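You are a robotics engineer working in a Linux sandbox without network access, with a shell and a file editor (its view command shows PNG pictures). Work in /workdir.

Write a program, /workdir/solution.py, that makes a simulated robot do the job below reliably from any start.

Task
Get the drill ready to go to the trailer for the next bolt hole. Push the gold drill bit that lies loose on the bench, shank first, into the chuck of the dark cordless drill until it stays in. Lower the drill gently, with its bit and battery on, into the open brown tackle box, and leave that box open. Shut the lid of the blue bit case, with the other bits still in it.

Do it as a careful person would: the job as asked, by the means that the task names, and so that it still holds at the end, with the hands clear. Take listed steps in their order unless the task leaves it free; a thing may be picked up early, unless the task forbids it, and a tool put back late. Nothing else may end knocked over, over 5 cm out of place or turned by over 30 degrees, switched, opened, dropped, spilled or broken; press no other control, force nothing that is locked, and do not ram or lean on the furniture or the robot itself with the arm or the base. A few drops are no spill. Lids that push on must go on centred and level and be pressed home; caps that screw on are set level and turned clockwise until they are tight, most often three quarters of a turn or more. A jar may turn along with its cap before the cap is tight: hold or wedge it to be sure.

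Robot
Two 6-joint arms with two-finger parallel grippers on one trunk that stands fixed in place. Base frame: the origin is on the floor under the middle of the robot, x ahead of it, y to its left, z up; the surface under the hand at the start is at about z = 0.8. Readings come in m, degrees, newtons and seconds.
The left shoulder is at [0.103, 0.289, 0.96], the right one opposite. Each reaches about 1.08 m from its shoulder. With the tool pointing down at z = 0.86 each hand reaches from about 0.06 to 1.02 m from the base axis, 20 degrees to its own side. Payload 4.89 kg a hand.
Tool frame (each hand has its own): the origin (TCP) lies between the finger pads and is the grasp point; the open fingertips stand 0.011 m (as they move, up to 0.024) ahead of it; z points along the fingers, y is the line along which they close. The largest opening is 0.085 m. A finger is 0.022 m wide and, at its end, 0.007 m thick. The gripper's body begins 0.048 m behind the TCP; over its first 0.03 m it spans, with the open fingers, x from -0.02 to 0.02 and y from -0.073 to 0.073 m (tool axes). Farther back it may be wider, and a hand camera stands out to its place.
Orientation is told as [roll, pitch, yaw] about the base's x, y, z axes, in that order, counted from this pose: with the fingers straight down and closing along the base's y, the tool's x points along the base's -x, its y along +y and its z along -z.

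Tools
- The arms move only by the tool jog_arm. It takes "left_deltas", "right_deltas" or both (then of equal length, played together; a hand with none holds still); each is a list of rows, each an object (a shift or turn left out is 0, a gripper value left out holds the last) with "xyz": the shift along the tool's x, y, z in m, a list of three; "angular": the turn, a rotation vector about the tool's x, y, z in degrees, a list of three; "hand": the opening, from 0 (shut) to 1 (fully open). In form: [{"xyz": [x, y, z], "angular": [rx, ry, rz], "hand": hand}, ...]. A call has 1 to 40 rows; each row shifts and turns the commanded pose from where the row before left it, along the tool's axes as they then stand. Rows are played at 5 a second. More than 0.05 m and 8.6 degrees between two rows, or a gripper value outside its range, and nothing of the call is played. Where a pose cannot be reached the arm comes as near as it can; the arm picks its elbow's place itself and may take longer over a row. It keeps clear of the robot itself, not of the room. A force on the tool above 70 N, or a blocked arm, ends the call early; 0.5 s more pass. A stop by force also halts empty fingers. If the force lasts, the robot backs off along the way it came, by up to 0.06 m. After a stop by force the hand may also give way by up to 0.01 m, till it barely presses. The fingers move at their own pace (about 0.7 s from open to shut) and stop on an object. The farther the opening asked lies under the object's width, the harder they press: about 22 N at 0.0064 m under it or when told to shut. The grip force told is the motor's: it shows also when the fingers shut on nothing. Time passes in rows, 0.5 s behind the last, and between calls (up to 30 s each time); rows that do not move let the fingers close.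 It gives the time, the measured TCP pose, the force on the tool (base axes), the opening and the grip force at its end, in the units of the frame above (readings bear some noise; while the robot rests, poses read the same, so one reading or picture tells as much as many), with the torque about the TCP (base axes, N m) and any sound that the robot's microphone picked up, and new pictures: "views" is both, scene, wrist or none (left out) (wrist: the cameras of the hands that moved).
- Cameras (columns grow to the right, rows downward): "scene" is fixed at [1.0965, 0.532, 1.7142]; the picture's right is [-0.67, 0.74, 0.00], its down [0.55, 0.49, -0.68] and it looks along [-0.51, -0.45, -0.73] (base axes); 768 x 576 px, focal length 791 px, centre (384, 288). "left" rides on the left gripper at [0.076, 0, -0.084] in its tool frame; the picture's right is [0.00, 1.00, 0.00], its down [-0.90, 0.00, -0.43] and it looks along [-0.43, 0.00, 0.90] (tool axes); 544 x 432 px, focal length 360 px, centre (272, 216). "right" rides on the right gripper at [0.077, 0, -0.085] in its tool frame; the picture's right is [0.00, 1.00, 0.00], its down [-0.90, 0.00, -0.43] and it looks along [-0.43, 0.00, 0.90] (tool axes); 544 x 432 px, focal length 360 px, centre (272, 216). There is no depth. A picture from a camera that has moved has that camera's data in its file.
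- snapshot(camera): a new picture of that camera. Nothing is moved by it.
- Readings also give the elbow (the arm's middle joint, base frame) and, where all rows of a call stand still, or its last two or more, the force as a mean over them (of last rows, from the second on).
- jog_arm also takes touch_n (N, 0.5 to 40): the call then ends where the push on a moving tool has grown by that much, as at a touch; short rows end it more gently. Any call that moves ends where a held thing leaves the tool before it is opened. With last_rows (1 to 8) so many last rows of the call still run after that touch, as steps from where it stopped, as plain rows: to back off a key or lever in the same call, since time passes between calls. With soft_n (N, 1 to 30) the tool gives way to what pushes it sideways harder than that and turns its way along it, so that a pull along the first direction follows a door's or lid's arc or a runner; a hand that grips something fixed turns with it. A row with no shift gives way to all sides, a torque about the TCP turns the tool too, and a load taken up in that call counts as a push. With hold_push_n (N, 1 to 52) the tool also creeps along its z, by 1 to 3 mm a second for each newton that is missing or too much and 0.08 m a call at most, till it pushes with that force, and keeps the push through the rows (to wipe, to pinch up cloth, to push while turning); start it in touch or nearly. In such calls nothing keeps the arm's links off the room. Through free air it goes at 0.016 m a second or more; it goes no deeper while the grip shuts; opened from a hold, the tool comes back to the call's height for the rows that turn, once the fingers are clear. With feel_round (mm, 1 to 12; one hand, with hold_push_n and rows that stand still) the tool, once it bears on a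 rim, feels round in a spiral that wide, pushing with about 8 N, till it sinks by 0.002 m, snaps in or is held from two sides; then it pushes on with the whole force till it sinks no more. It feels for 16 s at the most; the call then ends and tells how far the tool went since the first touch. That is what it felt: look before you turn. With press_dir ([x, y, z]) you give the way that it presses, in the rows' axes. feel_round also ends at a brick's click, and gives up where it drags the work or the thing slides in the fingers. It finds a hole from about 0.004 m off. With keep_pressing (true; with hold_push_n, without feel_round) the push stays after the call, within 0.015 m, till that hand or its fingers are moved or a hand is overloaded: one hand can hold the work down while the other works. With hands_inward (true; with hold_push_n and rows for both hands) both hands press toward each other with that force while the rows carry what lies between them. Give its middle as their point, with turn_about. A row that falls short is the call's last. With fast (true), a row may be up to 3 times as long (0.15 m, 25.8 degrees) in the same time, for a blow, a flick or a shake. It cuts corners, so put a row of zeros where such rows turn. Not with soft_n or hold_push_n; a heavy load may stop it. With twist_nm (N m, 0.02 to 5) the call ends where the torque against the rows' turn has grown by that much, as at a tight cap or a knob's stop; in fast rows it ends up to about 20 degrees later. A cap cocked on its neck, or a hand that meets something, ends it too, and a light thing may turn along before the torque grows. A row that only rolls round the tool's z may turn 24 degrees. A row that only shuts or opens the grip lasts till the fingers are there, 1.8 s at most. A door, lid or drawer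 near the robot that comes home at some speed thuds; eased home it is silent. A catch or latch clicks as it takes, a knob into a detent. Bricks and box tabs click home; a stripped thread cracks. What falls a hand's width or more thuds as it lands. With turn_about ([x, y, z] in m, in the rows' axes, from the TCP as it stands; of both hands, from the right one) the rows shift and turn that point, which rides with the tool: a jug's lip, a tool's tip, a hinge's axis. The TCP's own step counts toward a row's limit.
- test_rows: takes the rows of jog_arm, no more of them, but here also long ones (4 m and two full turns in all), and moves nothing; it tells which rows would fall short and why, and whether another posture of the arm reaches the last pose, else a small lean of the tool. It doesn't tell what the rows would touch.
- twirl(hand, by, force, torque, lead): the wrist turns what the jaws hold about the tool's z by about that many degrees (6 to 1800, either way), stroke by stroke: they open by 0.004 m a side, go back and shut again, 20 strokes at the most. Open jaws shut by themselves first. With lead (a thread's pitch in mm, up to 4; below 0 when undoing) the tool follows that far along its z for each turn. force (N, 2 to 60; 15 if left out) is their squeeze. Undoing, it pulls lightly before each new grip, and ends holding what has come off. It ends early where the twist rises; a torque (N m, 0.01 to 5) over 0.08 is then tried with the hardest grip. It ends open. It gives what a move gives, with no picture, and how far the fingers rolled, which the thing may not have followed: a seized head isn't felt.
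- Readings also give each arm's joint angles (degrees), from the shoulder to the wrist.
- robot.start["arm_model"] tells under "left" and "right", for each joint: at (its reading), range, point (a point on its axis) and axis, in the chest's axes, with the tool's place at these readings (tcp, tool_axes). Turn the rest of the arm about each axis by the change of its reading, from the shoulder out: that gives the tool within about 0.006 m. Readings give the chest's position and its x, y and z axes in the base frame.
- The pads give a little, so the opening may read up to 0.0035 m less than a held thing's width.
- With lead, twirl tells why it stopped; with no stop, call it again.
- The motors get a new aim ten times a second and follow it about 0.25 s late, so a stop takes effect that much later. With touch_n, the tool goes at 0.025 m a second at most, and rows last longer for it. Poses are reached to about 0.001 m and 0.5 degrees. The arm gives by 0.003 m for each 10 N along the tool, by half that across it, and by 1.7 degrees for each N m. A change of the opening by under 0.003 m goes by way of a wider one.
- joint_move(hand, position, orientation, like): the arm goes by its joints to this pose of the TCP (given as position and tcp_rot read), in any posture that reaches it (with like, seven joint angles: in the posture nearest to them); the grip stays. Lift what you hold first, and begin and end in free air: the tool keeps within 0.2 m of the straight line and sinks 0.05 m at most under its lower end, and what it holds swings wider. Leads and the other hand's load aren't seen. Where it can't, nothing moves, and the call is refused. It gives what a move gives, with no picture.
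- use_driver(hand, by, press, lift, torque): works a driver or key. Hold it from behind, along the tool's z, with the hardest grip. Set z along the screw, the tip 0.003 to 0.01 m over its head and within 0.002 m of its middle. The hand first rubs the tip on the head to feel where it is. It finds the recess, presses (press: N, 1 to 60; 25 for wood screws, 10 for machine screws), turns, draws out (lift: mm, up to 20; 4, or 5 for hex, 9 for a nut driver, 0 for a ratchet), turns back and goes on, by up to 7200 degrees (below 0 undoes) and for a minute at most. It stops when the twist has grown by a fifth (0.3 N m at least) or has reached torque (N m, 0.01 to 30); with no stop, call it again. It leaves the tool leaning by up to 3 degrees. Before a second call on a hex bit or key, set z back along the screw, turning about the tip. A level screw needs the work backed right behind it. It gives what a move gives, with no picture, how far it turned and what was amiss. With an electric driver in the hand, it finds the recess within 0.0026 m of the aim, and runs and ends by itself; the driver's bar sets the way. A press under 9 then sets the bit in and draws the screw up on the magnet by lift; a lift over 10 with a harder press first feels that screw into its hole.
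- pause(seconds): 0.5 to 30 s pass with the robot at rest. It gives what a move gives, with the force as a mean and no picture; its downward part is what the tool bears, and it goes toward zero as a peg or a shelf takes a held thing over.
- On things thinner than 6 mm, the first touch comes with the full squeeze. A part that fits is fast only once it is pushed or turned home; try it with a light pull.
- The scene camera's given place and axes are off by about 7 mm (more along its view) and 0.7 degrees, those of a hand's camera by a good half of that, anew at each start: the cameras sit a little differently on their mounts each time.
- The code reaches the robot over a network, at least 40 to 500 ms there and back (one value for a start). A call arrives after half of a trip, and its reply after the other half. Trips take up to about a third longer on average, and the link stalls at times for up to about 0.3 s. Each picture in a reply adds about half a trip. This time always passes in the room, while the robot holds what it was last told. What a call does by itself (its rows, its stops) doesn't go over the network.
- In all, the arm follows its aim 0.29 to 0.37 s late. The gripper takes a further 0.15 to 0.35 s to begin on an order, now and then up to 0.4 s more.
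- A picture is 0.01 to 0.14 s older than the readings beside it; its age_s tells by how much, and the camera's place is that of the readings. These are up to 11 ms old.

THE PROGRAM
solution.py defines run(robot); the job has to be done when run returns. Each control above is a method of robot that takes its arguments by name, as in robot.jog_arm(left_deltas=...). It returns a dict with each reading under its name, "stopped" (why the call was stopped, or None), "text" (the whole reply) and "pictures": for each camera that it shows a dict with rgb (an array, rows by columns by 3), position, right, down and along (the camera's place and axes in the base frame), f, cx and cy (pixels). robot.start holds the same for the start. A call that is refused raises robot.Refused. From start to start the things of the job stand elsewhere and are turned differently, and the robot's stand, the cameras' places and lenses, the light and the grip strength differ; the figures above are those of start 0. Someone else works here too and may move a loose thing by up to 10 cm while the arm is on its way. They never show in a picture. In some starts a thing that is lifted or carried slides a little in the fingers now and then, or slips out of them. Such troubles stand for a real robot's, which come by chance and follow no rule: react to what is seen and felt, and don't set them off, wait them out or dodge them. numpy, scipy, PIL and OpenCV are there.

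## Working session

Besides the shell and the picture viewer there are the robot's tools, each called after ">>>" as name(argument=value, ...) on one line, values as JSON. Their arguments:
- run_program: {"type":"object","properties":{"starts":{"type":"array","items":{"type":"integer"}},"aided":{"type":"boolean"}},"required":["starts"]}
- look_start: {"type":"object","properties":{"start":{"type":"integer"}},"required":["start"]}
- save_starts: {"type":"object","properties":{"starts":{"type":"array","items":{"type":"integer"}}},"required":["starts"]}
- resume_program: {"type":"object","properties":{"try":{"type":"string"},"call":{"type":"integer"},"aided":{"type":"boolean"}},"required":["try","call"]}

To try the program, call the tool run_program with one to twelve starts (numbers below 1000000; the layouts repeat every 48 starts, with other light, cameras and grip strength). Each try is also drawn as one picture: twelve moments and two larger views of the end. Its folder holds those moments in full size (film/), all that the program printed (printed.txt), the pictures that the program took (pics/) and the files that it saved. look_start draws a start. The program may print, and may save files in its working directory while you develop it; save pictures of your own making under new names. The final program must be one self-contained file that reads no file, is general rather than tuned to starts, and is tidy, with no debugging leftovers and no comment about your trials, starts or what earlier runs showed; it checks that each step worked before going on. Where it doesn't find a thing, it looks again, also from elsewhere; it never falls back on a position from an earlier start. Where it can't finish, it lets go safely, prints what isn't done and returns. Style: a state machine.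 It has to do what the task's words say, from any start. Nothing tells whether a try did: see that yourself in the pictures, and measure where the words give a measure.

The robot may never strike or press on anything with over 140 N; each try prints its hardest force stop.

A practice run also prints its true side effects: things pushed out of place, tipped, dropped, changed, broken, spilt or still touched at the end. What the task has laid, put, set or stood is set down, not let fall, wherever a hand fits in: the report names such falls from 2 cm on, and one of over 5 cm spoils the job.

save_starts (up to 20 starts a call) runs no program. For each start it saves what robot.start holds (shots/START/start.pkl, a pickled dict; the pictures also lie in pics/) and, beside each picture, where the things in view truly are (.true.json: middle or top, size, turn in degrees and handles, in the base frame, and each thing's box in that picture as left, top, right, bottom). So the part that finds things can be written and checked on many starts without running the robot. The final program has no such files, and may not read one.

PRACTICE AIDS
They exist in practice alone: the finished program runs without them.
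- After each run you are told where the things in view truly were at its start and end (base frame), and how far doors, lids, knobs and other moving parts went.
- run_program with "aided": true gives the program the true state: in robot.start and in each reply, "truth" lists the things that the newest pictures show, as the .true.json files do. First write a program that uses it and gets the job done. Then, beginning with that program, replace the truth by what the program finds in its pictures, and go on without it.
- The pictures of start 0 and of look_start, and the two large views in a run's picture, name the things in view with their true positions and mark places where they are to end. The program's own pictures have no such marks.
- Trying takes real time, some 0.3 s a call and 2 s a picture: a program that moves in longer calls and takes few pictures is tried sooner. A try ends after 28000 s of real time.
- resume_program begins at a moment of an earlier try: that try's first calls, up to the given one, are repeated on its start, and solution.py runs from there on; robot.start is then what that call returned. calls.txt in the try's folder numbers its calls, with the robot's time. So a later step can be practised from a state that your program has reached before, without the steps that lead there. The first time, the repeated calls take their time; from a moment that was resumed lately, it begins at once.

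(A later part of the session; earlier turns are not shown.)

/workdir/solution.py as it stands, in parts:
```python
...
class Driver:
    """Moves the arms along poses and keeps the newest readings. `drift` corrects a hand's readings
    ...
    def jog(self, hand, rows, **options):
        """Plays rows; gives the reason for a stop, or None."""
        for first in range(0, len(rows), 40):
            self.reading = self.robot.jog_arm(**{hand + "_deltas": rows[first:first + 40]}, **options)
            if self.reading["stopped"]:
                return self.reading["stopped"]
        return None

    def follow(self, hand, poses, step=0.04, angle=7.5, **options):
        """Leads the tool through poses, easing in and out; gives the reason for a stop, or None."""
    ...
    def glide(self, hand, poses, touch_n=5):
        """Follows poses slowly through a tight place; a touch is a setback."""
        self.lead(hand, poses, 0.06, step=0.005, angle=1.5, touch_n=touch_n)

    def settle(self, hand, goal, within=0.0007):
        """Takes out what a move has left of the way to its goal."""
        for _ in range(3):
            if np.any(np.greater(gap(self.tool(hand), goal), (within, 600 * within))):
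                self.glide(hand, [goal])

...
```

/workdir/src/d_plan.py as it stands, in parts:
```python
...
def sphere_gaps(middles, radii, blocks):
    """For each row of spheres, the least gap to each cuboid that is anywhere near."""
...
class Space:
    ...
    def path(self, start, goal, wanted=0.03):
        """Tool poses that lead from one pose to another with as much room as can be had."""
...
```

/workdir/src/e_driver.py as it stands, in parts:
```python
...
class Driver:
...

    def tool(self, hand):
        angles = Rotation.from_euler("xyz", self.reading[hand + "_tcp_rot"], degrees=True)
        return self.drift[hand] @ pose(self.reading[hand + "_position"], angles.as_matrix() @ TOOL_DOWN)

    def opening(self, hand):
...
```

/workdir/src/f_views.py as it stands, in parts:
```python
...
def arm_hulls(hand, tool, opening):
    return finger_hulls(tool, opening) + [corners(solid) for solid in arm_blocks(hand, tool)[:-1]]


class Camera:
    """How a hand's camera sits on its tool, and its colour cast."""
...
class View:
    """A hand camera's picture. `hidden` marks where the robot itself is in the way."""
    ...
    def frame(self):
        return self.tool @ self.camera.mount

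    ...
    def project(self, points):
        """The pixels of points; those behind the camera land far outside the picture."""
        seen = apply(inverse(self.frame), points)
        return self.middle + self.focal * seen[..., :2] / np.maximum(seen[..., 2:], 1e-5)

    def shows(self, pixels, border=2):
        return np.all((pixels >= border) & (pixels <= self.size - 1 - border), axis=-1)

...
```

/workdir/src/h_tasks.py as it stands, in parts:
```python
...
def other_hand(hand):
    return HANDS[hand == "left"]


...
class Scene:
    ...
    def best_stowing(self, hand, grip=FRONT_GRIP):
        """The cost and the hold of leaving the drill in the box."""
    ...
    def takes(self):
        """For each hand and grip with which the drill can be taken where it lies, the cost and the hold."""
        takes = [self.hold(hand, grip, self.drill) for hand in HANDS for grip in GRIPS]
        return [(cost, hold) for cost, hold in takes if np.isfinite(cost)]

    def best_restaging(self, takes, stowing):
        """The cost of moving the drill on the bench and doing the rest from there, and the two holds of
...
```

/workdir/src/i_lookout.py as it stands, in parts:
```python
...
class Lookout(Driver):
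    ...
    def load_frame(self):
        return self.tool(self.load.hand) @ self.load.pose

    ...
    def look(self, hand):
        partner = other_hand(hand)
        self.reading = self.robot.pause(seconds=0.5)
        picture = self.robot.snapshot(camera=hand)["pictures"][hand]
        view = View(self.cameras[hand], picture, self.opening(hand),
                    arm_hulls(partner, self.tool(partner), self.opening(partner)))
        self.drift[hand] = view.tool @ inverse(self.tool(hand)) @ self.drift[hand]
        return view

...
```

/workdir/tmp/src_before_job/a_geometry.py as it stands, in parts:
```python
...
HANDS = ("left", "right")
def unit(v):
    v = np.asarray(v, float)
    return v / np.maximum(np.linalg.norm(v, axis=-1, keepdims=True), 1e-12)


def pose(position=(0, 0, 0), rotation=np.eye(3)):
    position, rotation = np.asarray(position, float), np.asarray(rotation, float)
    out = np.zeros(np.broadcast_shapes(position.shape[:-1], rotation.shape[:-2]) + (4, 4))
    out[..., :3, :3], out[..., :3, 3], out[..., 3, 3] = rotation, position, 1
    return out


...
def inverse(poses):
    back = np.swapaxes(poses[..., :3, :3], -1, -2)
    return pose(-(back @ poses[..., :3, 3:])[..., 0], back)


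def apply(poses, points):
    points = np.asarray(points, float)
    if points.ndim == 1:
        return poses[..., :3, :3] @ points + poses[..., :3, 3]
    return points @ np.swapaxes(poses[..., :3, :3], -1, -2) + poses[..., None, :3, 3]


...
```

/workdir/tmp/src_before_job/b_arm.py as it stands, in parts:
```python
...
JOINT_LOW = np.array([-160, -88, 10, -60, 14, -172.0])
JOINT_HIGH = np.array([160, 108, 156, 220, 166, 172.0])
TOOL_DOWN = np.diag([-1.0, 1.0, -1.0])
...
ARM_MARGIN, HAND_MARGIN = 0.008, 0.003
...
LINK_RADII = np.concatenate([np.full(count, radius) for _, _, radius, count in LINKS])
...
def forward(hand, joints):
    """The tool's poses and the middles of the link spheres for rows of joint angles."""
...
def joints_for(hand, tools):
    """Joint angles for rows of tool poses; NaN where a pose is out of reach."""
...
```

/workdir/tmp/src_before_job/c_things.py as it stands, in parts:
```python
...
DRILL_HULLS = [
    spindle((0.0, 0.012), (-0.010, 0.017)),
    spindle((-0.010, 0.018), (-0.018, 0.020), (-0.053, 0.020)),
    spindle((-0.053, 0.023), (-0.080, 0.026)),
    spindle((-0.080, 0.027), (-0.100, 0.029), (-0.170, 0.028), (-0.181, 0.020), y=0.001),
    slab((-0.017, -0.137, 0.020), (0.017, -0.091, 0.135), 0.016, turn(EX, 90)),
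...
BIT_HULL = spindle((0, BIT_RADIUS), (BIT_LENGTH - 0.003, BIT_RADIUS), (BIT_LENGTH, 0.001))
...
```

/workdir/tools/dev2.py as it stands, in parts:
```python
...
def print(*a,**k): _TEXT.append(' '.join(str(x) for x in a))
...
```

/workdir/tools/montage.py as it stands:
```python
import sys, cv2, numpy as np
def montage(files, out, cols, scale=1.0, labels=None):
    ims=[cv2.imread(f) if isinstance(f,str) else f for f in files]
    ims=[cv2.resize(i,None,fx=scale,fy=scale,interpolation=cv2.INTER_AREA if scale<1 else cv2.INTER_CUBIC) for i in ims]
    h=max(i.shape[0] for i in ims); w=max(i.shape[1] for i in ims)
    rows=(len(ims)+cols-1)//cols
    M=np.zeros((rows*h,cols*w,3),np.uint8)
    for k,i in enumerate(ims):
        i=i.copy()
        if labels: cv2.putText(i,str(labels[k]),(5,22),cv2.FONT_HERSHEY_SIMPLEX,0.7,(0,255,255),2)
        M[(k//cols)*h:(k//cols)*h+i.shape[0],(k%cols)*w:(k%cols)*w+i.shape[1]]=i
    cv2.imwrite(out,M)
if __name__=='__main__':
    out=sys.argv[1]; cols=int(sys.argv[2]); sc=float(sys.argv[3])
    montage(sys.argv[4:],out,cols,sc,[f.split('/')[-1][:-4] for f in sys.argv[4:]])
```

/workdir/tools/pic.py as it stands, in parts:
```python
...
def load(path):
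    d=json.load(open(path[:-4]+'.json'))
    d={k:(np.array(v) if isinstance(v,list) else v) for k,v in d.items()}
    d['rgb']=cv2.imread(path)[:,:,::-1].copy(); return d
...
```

```bash
cd /workdir; python - <<'EOF'
def sub(f,a,b,n=1):
    s=open(f).read(); assert a in s,(f,a); open(f,'w').write(s.replace(a,b,n))
sub('src/e_driver.py','''    def tool(self, hand):
        angles = Rotation.from_euler("xyz", self.reading[hand + "_tcp_rot"], degrees=True)
        return self.drift[hand] @ pose(self.reading[hand + "_position"], angles.as_matrix() @ TOOL_DOWN)
''','''    def tool_as_read(self, hand):
        angles = Rotation.from_euler("xyz", self.reading[hand + "_tcp_rot"], degrees=True)
        return pose(self.reading[hand + "_position"], angles.as_matrix() @ TOOL_DOWN)

    def tool(self, hand):
        return self.drift[hand] @ self.tool_as_read(hand)
''')
sub('src/i_lookout.py',"view.tool @ inverse(self.tool(hand)) @ self.drift[hand]","view.tool @ inverse(self.tool_as_read(hand))")
EOF
cat > tools/replay.py <<'EOF'
import glob,sys,pickle
sys.path.insert(0,'/workdir/tools')
exec('\n'.join(open(f).read() for f in sorted(glob.glob('/workdir/src/[a-z]_*.py'))))
from montage import montage
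np.set_printoptions(precision=2,suppress=True,linewidth=200)
def show(F): return '%s %s'%(np.round(F[:3,3]*1000,1),np.round(Rotation.from_matrix(F[:3,:3]).as_rotvec(degrees=True),1))
def drill_truth(T):
    c=T['drill chuck']; a=unit(c['axis']); m=np.array(c['pivot']); b=np.array(T['drill battery']['centre'])
    y=m-b; y=unit(y-a*(y@a)); return pose(m,np.column_stack([np.cross(y,a),y,a]))
def rich(o):
    if isinstance(o,tuple) and len(o)==2 and isinstance(o[0],str) and isinstance(o[1],dict): return globals()[o[0]](**{k:rich(v) for k,v in o[1].items() if k in globals()[o[0]].__dataclass_fields__})
    return o
class Fake(Job):
    def __init__(s,e):
        d=pickle.loads(e['state']); s.__dict__.update({k:rich(v) for k,v in d.items()}); s.cameras={h:Camera() for h in HANDS}
        for h in HANDS: s.cameras[h].mount,s.cameras[h].cast=d['cams'][h]
    def tool(s,h): return s.tools[h]
    def opening(s,h): return s.openings[h]
class Run:
    def __init__(s,d): s.L=pickle.load(open('/workdir/runs/'+d+'/log.pkl','rb'))
    def job(s,n): return Fake([e for e in s.L if e['n']<=n][-1])
    def state(s,n): return Fake([e for e in s.L if e['n']<=n and e['kind']=='state'][-1])
    def views(s,a,b,cams=None):
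        V=[]
        for e in s.L:
            if e['kind']=='view' and a<=e['n']<=b:
                j=Fake(e); h=e['camera']; o=other_hand(h)
                v=View((cams or j.cameras)[h],dict(e['pic'],rgb=cv2.imdecode(e['png'],1)),j.opening(h),arm_hulls(o,j.tool(o),j.opening(o))); v.n=e['n']; v.hand=h; v.job=j; v.T={t['name']:t for t in e['truth'] or []}; V.append(v)
        return V
    def truth(s,n):
        T={}
        for e in s.L:
            if e['kind']=='view' and e['n']<=n: T.update({t['name']:t for t in e['truth'] or []})
        return T
def overlay(v,hulls,S=1,centre=None,size=300,more=(),gain=1.3):
    im=cv2.resize(v.rgb[:,:,::-1],None,fx=S,fy=S,interpolation=cv2.INTER_CUBIC); im=np.clip(im*gain,0,255).astype(np.uint8)
    for H,col in ((hulls,(0,255,0)),(more,(255,0,255))):
      for h in H:
        uv=v.project(h)
        if abs(uv).max()<5000: cv2.polylines(im,[cv2.convexHull(np.round(((uv+0.5)*S-0.5)*8).astype(np.int32))],True,col,1,cv2.LINE_AA,3)
    if centre is not None:
        c=v.project(centre)*S; im=cv2.getRectSubPix(im,(size,size),(float(c[0]),float(c[1])))
    return im
def why(sp,tool):
    j=joints_for(sp.hand,tool[None])
    if not np.all((j>=JOINT_LOW)&(j<=JOINT_HIGH)): return 'joints '+str(np.round(j[0]))
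    t,L=forward(sp.hand,j); C=apply(t,sp.spheres[:,:3]); out=[]
    for k,b in enumerate(sp.blocks+sp.touched[1:]):
        for nm,P,R in (('link',L[:,3:],LINK_RADII[3:]+ARM_MARGIN),('hand',C,sp.spheres[:,3])):
            g=sphere_gaps(P[0][:,None],R[:,None],[b]).min(1); out.append((round(float(g.min()),4),nm,int(g.argmin()),k))
    return sorted(out)[:2]
EOF
sed -n 7,40p runs/019_start1/log.txt | cut -c1-200
cat > tmp/r1.py <<'EOF'
exec(open('/workdir/tools/replay.py').read())
ims=[]
for d,a,b in (('019_start1',60,109),('019_start0',113,154),('019_start3',134,183),('019_start6',139,187)):
    R=Run(d); V=R.views(a,b)[-2:]; j=R.job(b)
    for v in V:
        H=[apply(v.job.scene.drill.frame,h) for h in DRILL_HULLS[:3]]+[apply(v.job.load_frame(),BIT_HULL)]
        ims.append(cv2.resize(overlay(v,H,1),None,fx=0.75,fy=0.75)); ims.append(overlay(v,H,2 if v.hand==j.load.hand else 3,v.job.scene.drill.frame[:3,3],324))
montage(ims,'tmp/a.png',4)
EOF
python tmp/r1.py
```

```text
[33] t=86 pick_bit
      box [-1.13 -1.61] -0.2 | case [-2.95 -0.28] lid 112.8/112.0 | drill0 [-1.4  2.  -0.7] [-0.1  0.1  0.3] | bit [ 0.63 -0.34  0.57] | sup 0.59 0.87 0.93 0.84 0.86 cpu 2
[52] t=123 present_bit
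      box [-1.13 -1.61] -0.2 | case [-2.95 -0.28] lid 112.8/112.0 | drill0 [-1.4  2.  -0.7] [-0.1  0.1  0.3] | bit [-0.53  1.42 -1.88] | sup 0.59 0.87 0.93 0.84 0.86 cpu 1
[60] t=139 insert_bit
      air bit 2 [ 0.8  1.7 -0. ] [0.4 0.  0.5] sup 0.65
      air drill 2 [-1.8 -1.4 -4.5] [0. 0. 0.] sup 0.52
      air bit 2 [ 8.3 -0.5  0.2] [-0.3 -4.6 -0.3] sup 0.58
      air drill 2 [-2.5 -0.5 -5.4] [0. 0. 0.] sup 0.49
      air bit 2 [-0.3 -0.3  0.5] [-0.1  0.1 -0.5] sup 0.56
      air drill 2 [ 8.7 -3.8  4.1] [-0. -0.  0.] sup 0.63
      air bit 2 [ 0.3 -0.1  0.1] [-0.1 -0.6 -0.5] sup 0.54
      air drill 2 [-2.6 -1.6 -1.7] [ 0.  0. -0.] sup 0.63
      air bit 2 [ 0.3  0.5 -0.2] [ 0.3  0.5 -1. ] sup 0.61
      air drill 2 [10.6 -4.2  3.9] [ 0. -0. -0.] sup 0.65
      air bit 2 [-0.3 -0.6  0.2] [-0.3 -0.4 -0.2] sup 0.58
      air drill 2 [-2.1 -1.6 -1.4] [ 0.  0. -0.] sup 0.64
   [109] stop: stopped in row 6 (left hand): the force on the tool changed by as much as was asked; the commanded pose now li
Setback: the bit missed the chuck's mouth
[109] t=192 recover
      box [-1.13 -1.61] -0.2 | case [-2.95 -0.28] lid 112.8/112.0 | drill0 [-1.4  2.  -0.7] [-0.1  0.1  0.3] | bit [-0.56 -2.85 -2.23] | sup 0.59 0.87 0.93 0.84 0.86 cpu 0
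[110] t=195 survey
      box [-1.22 -2.9 ] -0.1 | case [-3.39 -0.77] lid 112.7/112.0 | drill0 [-1.5  1.1 -0.4] [-0.1  0.1  0.2] | bit [-0.86 -2.85 -2.23] | sup 0.59 0.88 0.96 0.86 0.86 cpu 1
[126] t=224 decide
      box [-1.22 -2.9 ] -0.1 | case [-3.39 -0.77] lid 112.7/112.0 | drill0 [-1.5  1.1 -0.4] [-0.1  0.1  0.2] | bit [-0.86 -2.85 -2.23] | sup 0.59 0.88 0.96 0.86 0.86 cpu 0
[126] t=224 present_bit
      box [-1.22 -2.9 ] -0.1 | case [-3.39 -0.77] lid 112.7/112.0 | drill0 [-1.5  1.1 -0.4] [-0.1  0.1  0.2] | bit [-4.13 -0.64 -2.18] | sup 0.59 0.88 0.96 0.86 0.86 cpu 1
[133] t=234 insert_bit
      air bit 2 [-7.4  0.   0.1] [ 0.1  4.  -0.2] sup 0.78
      air drill 2 [ 5.1 -6.5  3.6] [ 0. -0. -0.] sup 0.51
      air bit 2 [ 0.2 -0.7 -0.2] [-0.5 -0.2 -0.6] sup 0.81
      air drill 2 [ 1.8 -3.3 -2. ] [-0.  0. -0.] sup 0.58
      air bit 2 [-1.   0.1  0. ] [ 0.   0.9 -0.5] sup 0.75
      air drill 2 [ 4.9 -6.3  0.2] [-0.  0. -0.] sup 0.51
```

View /workdir/tmp/a.png

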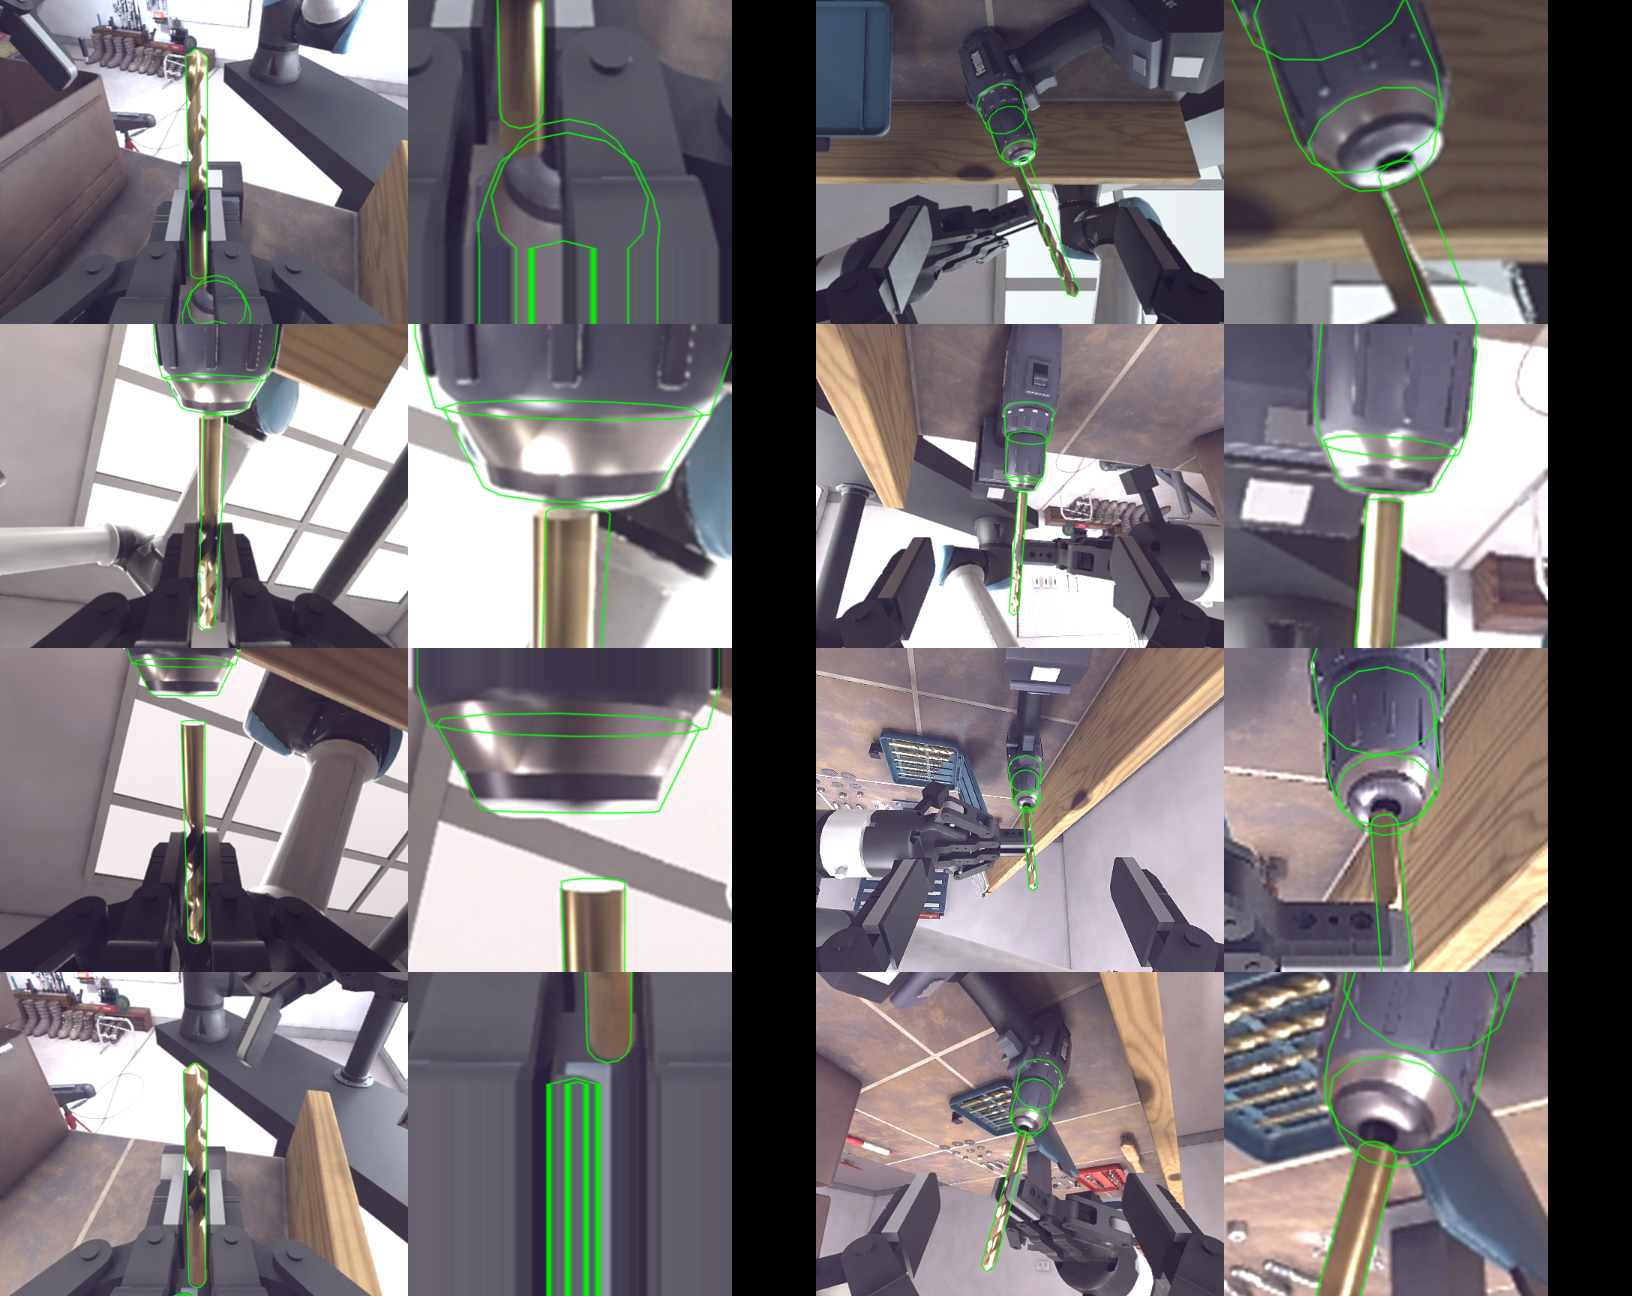

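```bash
cd /workdir; cat > tmp/r2.py <<'EOF'
exec(open('/workdir/tools/replay.py').read())
ims=[]
def unwrap(v,F,zr=(-0.085,0.06),half=0.035,res=0.0004):
    ac=unit(np.cross(F[:3,2],F[:3,3]-v.frame[:3,3])); z=np.arange(zr[1],zr[0],-res); u=np.arange(-half,half,res)
    P=F[:3,3]+z[:,None,None]*F[:3,2]+u[None,:,None]*ac
    uv=v.project(P.reshape(-1,3)).reshape(len(z),len(u),2).astype(np.float32)
    im=np.clip(cv2.remap(v.rgb[:,:,::-1].copy(),uv,None,cv2.INTER_CUBIC)*1.3,0,255).astype(np.uint8)
    for r in (-0.02,0,0.02): im[::8,int(round((r+half)/res))]=(0,255,0)
    for r in (0,-0.02,-0.05): im[int(round((zr[1]-r)/res)),::8]=(0,255,0)
    return im
for d in ('019_start0','019_start1','019_start3','019_start4','019_start5','019_start6','018_start2'):
    R=Run(d); st=[e for e in R.L if e['kind']=='state' and e['name']=='insert_bit']
    for e in st[:2] if len(st)>1 else st:
        V=R.views(e['n'],e['n']+20)[:3]; F=drill_truth(R.truth(e['n']+20))
        for v in V[:2]:
            if v.shows(v.project(F[:3,3]),-20) and len(ims)<30: ims.append(unwrap(v,F))
montage(ims,'tmp/a.png',10)
EOF
python tmp/r2.py
```

```text
(no output)
```

View /workdir/tmp/a.png

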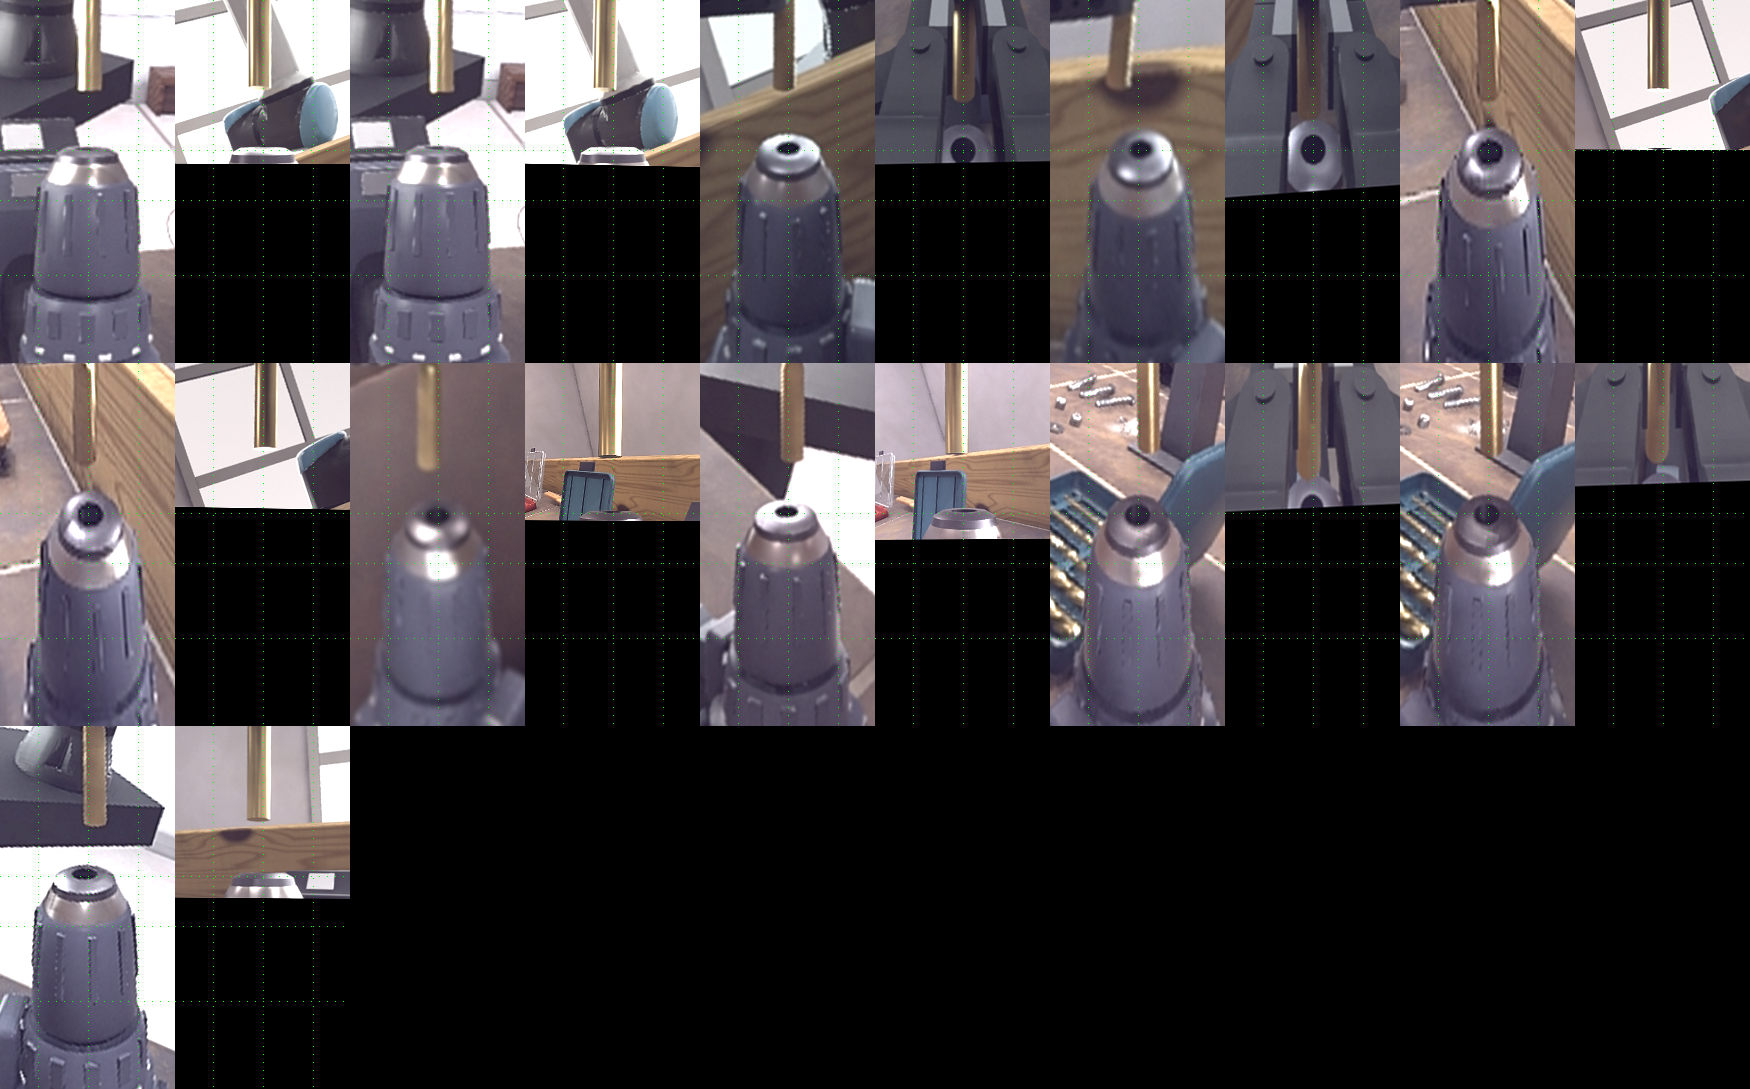

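```bash
cd /workdir; sed -n 148,157p runs/018_start2/calls.txt; cat > tools/mkx.sh <<'EOF'
#!/bin/bash
# builds an experiment: all sources + helpers + the given file (which defines run)
cd /workdir
{ cat src/[a-z]_*.py; sed -n '/^np.set_printoptions/,/^class Tap/p' tools/dev2.py | grep -v '^class Tap'; echo "def truth(r): return {t['name']:t for t in r['truth']}"; cat "$1"; } > solution.py
python -c "import ast;ast.parse(open('solution.py').read())"
EOF
chmod +x tools/mkx.sh; cat > tmp/e2.py <<'EOF'
def run(robot):
    x=Driver(robot); h='right'
    T=truth(robot.snapshot(camera='left')); D=drill_truth(T); a=D[:3,2]; T0=x.tool(h)
    print('bit',apply(inverse(D),np.array(T['large drill bit']['centre']))*1000)
    for d,ang in ((0,0),(1.5,0),(1.5,180),(1.5,90),(1.5,270),(2.5,0),(2.5,180),(2.5,90),(2.5,270),(3.5,0),(3.5,90)):
        off=D[:3,:3]@np.array([np.cos(np.radians(ang)),np.sin(np.radians(ang)),0])*d/1000
        S=pose(off)@T0; x.glide(h,[S]); x.settle(h,S,0.0003); s0=x.tool(h)
        st=x.follow(h,[pose(-0.016*a)@s0],step=0.002,touch_n=3)
        print(d,ang,'from',(s0[:3,3]-T0[:3,3])@D[:3,:3]*1000,'to',(x.tool(h)[:3,3]-T0[:3,3])@D[:3,:3]*1000,'STOP' if st else '',np.array(x.reading[h+'_ft_force'])@D[:3,:3])
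        x.follow(h,[s0],step=0.004)
    print(show(inverse(D)@drill_truth(truth(robot.snapshot(camera='left')))))
    for ang in (0,90,200):
        off=D[:3,:3]@np.array([np.cos(np.radians(ang)),np.sin(np.radians(ang)),0])*0.0035
        S=pose(off)@T0; x.glide(h,[S]); x.settle(h,S,0.0003); s0=x.tool(h)
        st=x.follow(h,[pose(-0.016*a)@s0],step=0.002,touch_n=3)
        x.jog(h,[{}]*5,hold_push_n=6,feel_round=5,press_dir=(-a@x.tool(h)[:3,:3]).tolist())
        print('feel',ang,(x.tool(h)[:3,3]-T0[:3,3])@D[:3,:3]*1000,x.reading['stopped'],[l for l in x.reading['text'].split('\n') if 'fe' in l.split(':')[0] or 'heard' in l or ':' not in l])
        print(show(inverse(D)@drill_truth(truth(robot.snapshot(camera='left')))))
        if 'snap' in x.reading['text']: break
        x.follow(h,[pose(0.03*a)@x.tool(h)],step=0.004)
EOF
tools/mkx.sh tmp/e2.py
```

```text
148 327.0 s jog_arm
149 328.2 s jog_arm
150 329.4 s pause
151 329.6 s snapshot
152 331.0 s pause
153 331.2 s snapshot
154 333.6 s jog_arm
155 337.5 s jog_arm
156 339.3 s jog_arm
157 341.1 s jog_arm
```

>>> resume_program(try="018_start2", call=154, aided=true)

```text
start 2: the program ran to its end; ended at 488 s after 89 calls; force stops 0; side effects: drill floor bit is still touched; picture: runs/020_start2/film.png
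truly, at the start (base frame, m): drill chuck middle [0.611, 0.008, 0.948], turned to -0.0 degrees (shut 0.0, open 360.0); black cordless drill middle [0.643, 0.02, 0.86], turned 111.0 degrees; blue bit case lid middle [0.702, 0.316, 0.888], turned to 112.0 degrees (shut 0.0, open 112.0); drill speed switch middle [0.557, -0.012, 0.891], slid to 0.0 (shut 0.0, open 0.01); drill clutch ring middle [0.6, 0.004, 0.913], turned to 0.0 degrees (shut 0.0, open 120.0); drill trigger middle [0.642, 0.02, 0.886], slid to -0.0 (shut 0.0, open 0.008); drill direction switch middle [0.618, 0.016, 0.873], slid to 0.005 (shut -0.005, open 0.005); large drill bit middle [0.47, -0.045, 0.805], turned -135.0 degrees; thickest drill bit middle [0.736, 0.203, 0.809], turned -135.0 degrees; thick drill bit middle [0.759, 0.219, 0.808], turned -135.0 degrees; brown tackle box middle [0.828, -0.241, 0.895], turned -41.0 degrees; drill battery middle [0.761, 0.065, 0.864], turned 111.0 degrees; blue bit case middle [0.776, 0.243, 0.811], turned -135.0 degrees; medium drill bit middle [0.785, 0.233, 0.807], turned -135.0 degrees; thin drill bit middle [0.807, 0.251, 0.806], turned -135.0 degrees; tackle box lid middle [0.932, -0.332, 1.136], turned to 98.0 degrees (shut 0.0, open 98.0)
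truly, at the end (base frame, m): drill chuck middle [0.597, -0.013, 0.948], turned to 0.0 degrees (shut 0.0, open 360.0); black cordless drill middle [0.573, 0.012, 0.86], turned -135.0 degrees; blue bit case lid middle [0.702, 0.316, 0.888], turned to 112.0 degrees (shut 0.0, open 112.0); large drill bit middle [0.578, 0.01, 1.039], turned -156.0 degrees; drill clutch ring middle [0.606, -0.021, 0.913], turned to 0.0 degrees (shut 0.0, open 120.0); drill trigger middle [0.574, 0.011, 0.886], slid to -0.0 (shut 0.0, open 0.008); drill speed switch middle [0.638, -0.053, 0.891], slid to 0.0 (shut 0.0, open 0.01); drill direction switch middle [0.587, -0.009, 0.873], slid to 0.005 (shut -0.005, open 0.005); drill battery middle [0.484, 0.101, 0.864], turned -135.0 degrees; thickest drill bit middle [0.736, 0.203, 0.809], turned -135.0 degrees; blue bit case latch middle [0.809, 0.155, 0.818], slid to 0.0 (shut 0.0, open 0.022); thick drill bit middle [0.759, 0.219, 0.808], turned -135.0 degrees; medium drill bit middle [0.785, 0.233, 0.807], turned -135.0 degrees; blue bit case middle [0.776, 0.243, 0.811], turned -135.0 degrees; thin drill bit middle [0.807, 0.251, 0.806], turned -135.0 degrees; brown tackle box middle [0.828, -0.241, 0.895], turned -41.0 degrees
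truly, parts that move: drill chuck turns from 0 (shut) to 360 (open) degrees: -0 at the start, -0 to -0 on the way, 0 at the end; blue bit case lid turns from 0 (shut) to 112 (open) degrees: 112 at the start, 112 to 112 on the way, 112 at the end; drill speed switch slides from 0 (shut) to 10 (open) mm: 0 at the start, 0 to 0 on the way, 0 at the end; drill clutch ring turns from 0 (shut) to 120 (open) degrees: 0 at the start, 0 to 0 on the way, 0 at the end; drill trigger slides from 0 (shut) to 8 (open) mm: -0 at the start, -0 to -0 on the way, -0 at the end; drill direction switch slides from -5 (shut) to 5 (open) mm: 5 at the start, 5 to 5 on the way, 5 at the end; tackle box lid turns from 0 (shut) to 98 (open) degrees: 98 at the start, 98 to 98 on the way, 98 at the end; blue bit case latch slides from 0 (shut) to 22 (open) mm: 0 at the start, 0 to 0 on the way, 0 at the end
bit [-0.71  1.05 62.  ]
0 0 from [ 0.07 -0.07  0.02] to [  0.78  -1.73 -16.64]  [0.28 0.2  0.14]
1.5 0 from [ 0.78 -0.13 -0.17] to [ 1.06 -0.46 -7.24] STOP [-1.13 -1.6  -0.3 ]
1.5 180 from [-2.19  0.52  0.03] to [-2.27  0.58 -5.27] STOP [ 1.28 -0.79 -0.15]
1.5 90 from [ 0.28  1.03 -0.04] to [  0.14  -0.66 -10.24] STOP [ 0.29 -1.32 -1.24]
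1.5 270 from [-0.98 -1.37  0.36] to [ -1.34  -1.68 -16.02]  [ 1.2   0.38 -0.87]
2.5 0 from [2.83 0.01 0.  ] to [ 1.7  -1.36 -7.04] STOP [-1.91  0.53 -0.82]
2.5 180 from [-2.48  0.63 -0.96] to [-3.82  0.66 -4.57] STOP [0.85 0.33 0.95]
2.5 90 from [0.27 2.87 0.08] to [ 0.13  3.31 -4.73] STOP [-0.42 -0.41  0.56]
2.5 270 from [-0.06 -3.   -0.24] to [  1.35  -2.19 -10.56] STOP [-0.29  1.   -0.56]
3.5 0 from [ 2.97 -0.09  0.56] to [ 1.63 -1.06 -6.4 ] STOP [-1.2  -0.21  0.49]
3.5 90 from [-0.58  3.61 -0.81] to [-0.58  4.68 -4.67] STOP [-0.49 -0.58  0.72]
[0. 0. 0.] [0. 0. 0.]
feel 0 [  1.63  -0.9  -26.01] stopped in row 5 (right hand): it sank and bears again, or is held from two sides; the commanded pose is now the measured one []
[0. 0. 0.] [0. 0. 0.]
feel 90 [  0.99  -0.47 -25.84] stopped in row 5 (right hand): it sank and bears again, or is held from two sides; the commanded pose is now the measured one []
[0. 0. 0.] [-0.  -0.   0.2]
feel 200 [ -1.62  -0.82 -25.72] stopped in row 5 (right hand): it sank and bears again, or is held from two sides; the commanded pose is now the measured one []
[-1.4 -0.  -0. ] [-0.4 -0.4  0.3]
```

```bash
cd /workdir; grep -A3 "shut_case" runs/019_start4/log.txt | cut -c1-170 | head -24; grep -B1 -A3 "shut_case" runs/019_start5/log.txt | cut -c1-170 | head -16; cat > tmp/r3.py <<'EOF'
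exec(open('/workdir/tools/replay.py').read())
for d,ns in (('019_start3',(200,300,380,426)),('019_start4',(200,300,370)),('019_start5',(271,355))):
    R=Run(d)
    for n in ns: j=R.job(n); print(d,n,[ '%.1e'%np.abs(j.drift[h][:3,:3]@j.drift[h][:3,:3].T-np.eye(3)).max() for h in HANDS],[show(j.drift[h]) for h in HANDS])
for d in ('019_start25','019_start28'):
    R=Run(d); j=R.state(32); S=j.scene; print(d,S.drill,S.bit,S.box)
    f=replace(S,fitted=True); st={h:f.best_stowing(h) for h in HANDS}; print([st[h][0] for h in HANDS]); tk=S.takes(); print([(round(float(c),1),t.hand) for c,t in tk]); print(S.best_restaging(tk,st)[0])
V=R.views(0,32); montage([cv2.resize(overlay(v,[]),None,fx=0.9,fy=0.9) for v in V],'tmp/a.png',3)
EOF
python tmp/r3.py
```

```text
[325] t=704 shut_case
   [337] heard: thud
   [339] stop: stopped in row 10 (left hand): the force on the tool changed by as much as was asked; the commanded pose now l
Setback: the case's lid is not shut
--
[397] t=850 shut_case
Setback: the case is no longer where it was
[418] t=887 recover
      box [-1.74 -1.32] 1.5 | case [ 101.47 -101.47] lid -0.3/-0.0 | drill0 [-4.6 11.8 -8.2] [0.1 0.4 1.1] | sup 0.60 0.84 0.95 0.00 cpu 0
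--
[447] t=944 shut_case
   [459] stop: stopped in row 5 (left hand): the force on the tool changed by as much as was asked; the commanded pose now li
Setback: the case's lid is not shut
[490] t=1027 recover
--
[517] t=1074 shut_case
   [529] stop: stopped in row 4 (left hand): the force on the tool changed by as much as was asked; the commanded pose now li
      box [-2.79 -0.37] 0.2 | case [ 103.17 -103.67] lid 0.0/-0.0 | drill0 [-4.6 11.8 -8.2] [0.1 0.4 1.1] | sup 0.60 0.83 0.97 0.00 cpu 3
[562] t=1162 decide
      box [-1.82  0.54] 0.3 | case [-1.45  0.02] lid 112.7/112.0 | drill0 [ 4.3  3.  -5.2] [ 0.3 -0.2 -0.3] | sup 0.64 0.77 0.94 0.00 cpu 0
[271] t=563 shut_case
   [282] stop: stopped in row 17 (left hand): the force on the tool changed by as much as was asked; the commanded pose now l
Setback: stopped in row 17 (left hand): the force on the tool changed by as much as was asked; the commanded pose now lies on the row's line, as far along as the tool got
[282] t=588 recover
--
      box [-1.79  0.94] 0.4 | case [-1.5   0.49] lid 96.5/96.0 | drill0 [ 4.3  3.  -5.2] [ 0.3 -0.2 -0.3] | sup 0.64 0.74 0.93 0.00 cpu 0
[310] t=638 shut_case
   [323] heard: thud
   [324] stop: stopped in row 9 (left hand): the force on the tool changed by as much as was asked; the commanded pose now li
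Setback: the case's lid is not shut
--
      box [-1.76  0.61] 0.5 | case [ 4.2  -0.29] lid 89.2/-0.0 | drill0 [ 4.3  3.  -5.2] [ 0.3 -0.2 -0.3] | sup 0.64 0.81 0.79 0.00 cpu 0
[380] t=774 shut_case
Setback: the case is no longer where it was
[400] t=809 recover
019_start3 200 ['1.1e-11', '6.4e-10'] ['[-2.1 -1.2  1.7] [-0.1  0.1  0. ]', '[-1.4 -0.8  0.3] [-0.  0. -0.]']
019_start3 300 ['5.6e-09', '4.2e-05'] ['[-1.8 -2.2  1.5] [-0.1  0.1  0.1]', '[-2.7 -1.7  0.2] [-0.1  0.1 -0. ]']
019_start3 380 ['7.2e-07', '2.2e-02'] ['[-1.2 -0.8  0.9] [-0.1  0.1  0.1]', '[-6.7 -1.  -1.9] [-0.1  0.1  0.1]']
019_start3 426 ['1.2e-05', '4.3e-01'] ['[-0.6 -2.4  1.1] [-0.1  0.   0. ]', '[-82.6   9.3 -39.3] [-0.1 -0.   0. ]']
019_start4 200 ['2.6e-11', '3.6e-12'] ['[-2.1  0.7  0.4] [0.1 0.1 0. ]', '[-1.7 -1.8  0.4] [-0.  0.  0.]']
019_start4 300 ['5.2e-11', '3.7e-09'] ['[-1.7 -1.2  0.6] [-0.1  0.1 -0. ]', '[-2.3 -1.3  0.5] [-0.   0.1 -0. ]']
019_start4 370 ['6.6e-09', '4.8e-07'] ['[-0.7  0.3  0. ] [ 0. -0.  0.]', '[-0.7  0.5  0.2] [ 0.   0.  -0.1]']
019_start5 271 ['4.8e-10', '6.4e-10'] ['[ 3.9 -1.6 -1. ] [-0.  -0.2  0.1]', '[ 1.9 -2.  -0.5] [-0.  -0.1  0.2]']
019_start5 355 ['1.2e-07', '1.6e-07'] ['[ 2.6 -1.7 -0.9] [-0.1 -0.1  0.1]', '[ 2.6 -2.  -0.8] [-0.1 -0.1  0.1]']
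019_start25 Thing(kind='drill', place=(np.float64(0.7219826175133289), np.float64(-0.09664595390334996), np.float64(130.47500932592706)), rest=1, support=0.8421636189837478) Thing(kind='bit', place=(np.float64(0.4703220736217446), np.float64(-0.04650673314766902), np.float64(134.94225726795017)), rest=0, support=1.0) Thing(kind='box', place=(np.float64(0.8328402633390556), np.float64(-0.238764015570845), np.float64(271.1092828281329)), rest=0, support=0.7608865795106245)
[inf, np.float64(27.800667511571845)]
[(1.0, 'left'), (1.0, 'left'), (1.0, 'left'), (1.0, 'left'), (1.0, 'right'), (1.2, 'right'), (1.2, 'right'), (1.2, 'right')]
inf
019_start28 Thing(kind='drill', place=(np.float64(0.55986846625511), np.float64(0.012265463272907083), np.float64(95.00980265538264)), rest=1, support=0.8507803068097791) Thing(kind='bit', place=(np.float64(0.47190110044930766), np.float64(0.02463808618813797), np.float64(134.85892658219473)), rest=0, support=1.0) Thing(kind='box', place=(np.float64(0.7814596971579068), np.float64(-0.1616764688768623), np.float64(120.73475283737889)), rest=0, support=0.8163992034709073)
[inf, np.float64(2.046241293413364)]
[(0.6, 'left'), (0.6, 'left'), (0.6, 'left'), (0.6, 'left'), (1.0, 'right'), (1.0, 'right')]
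inf
```

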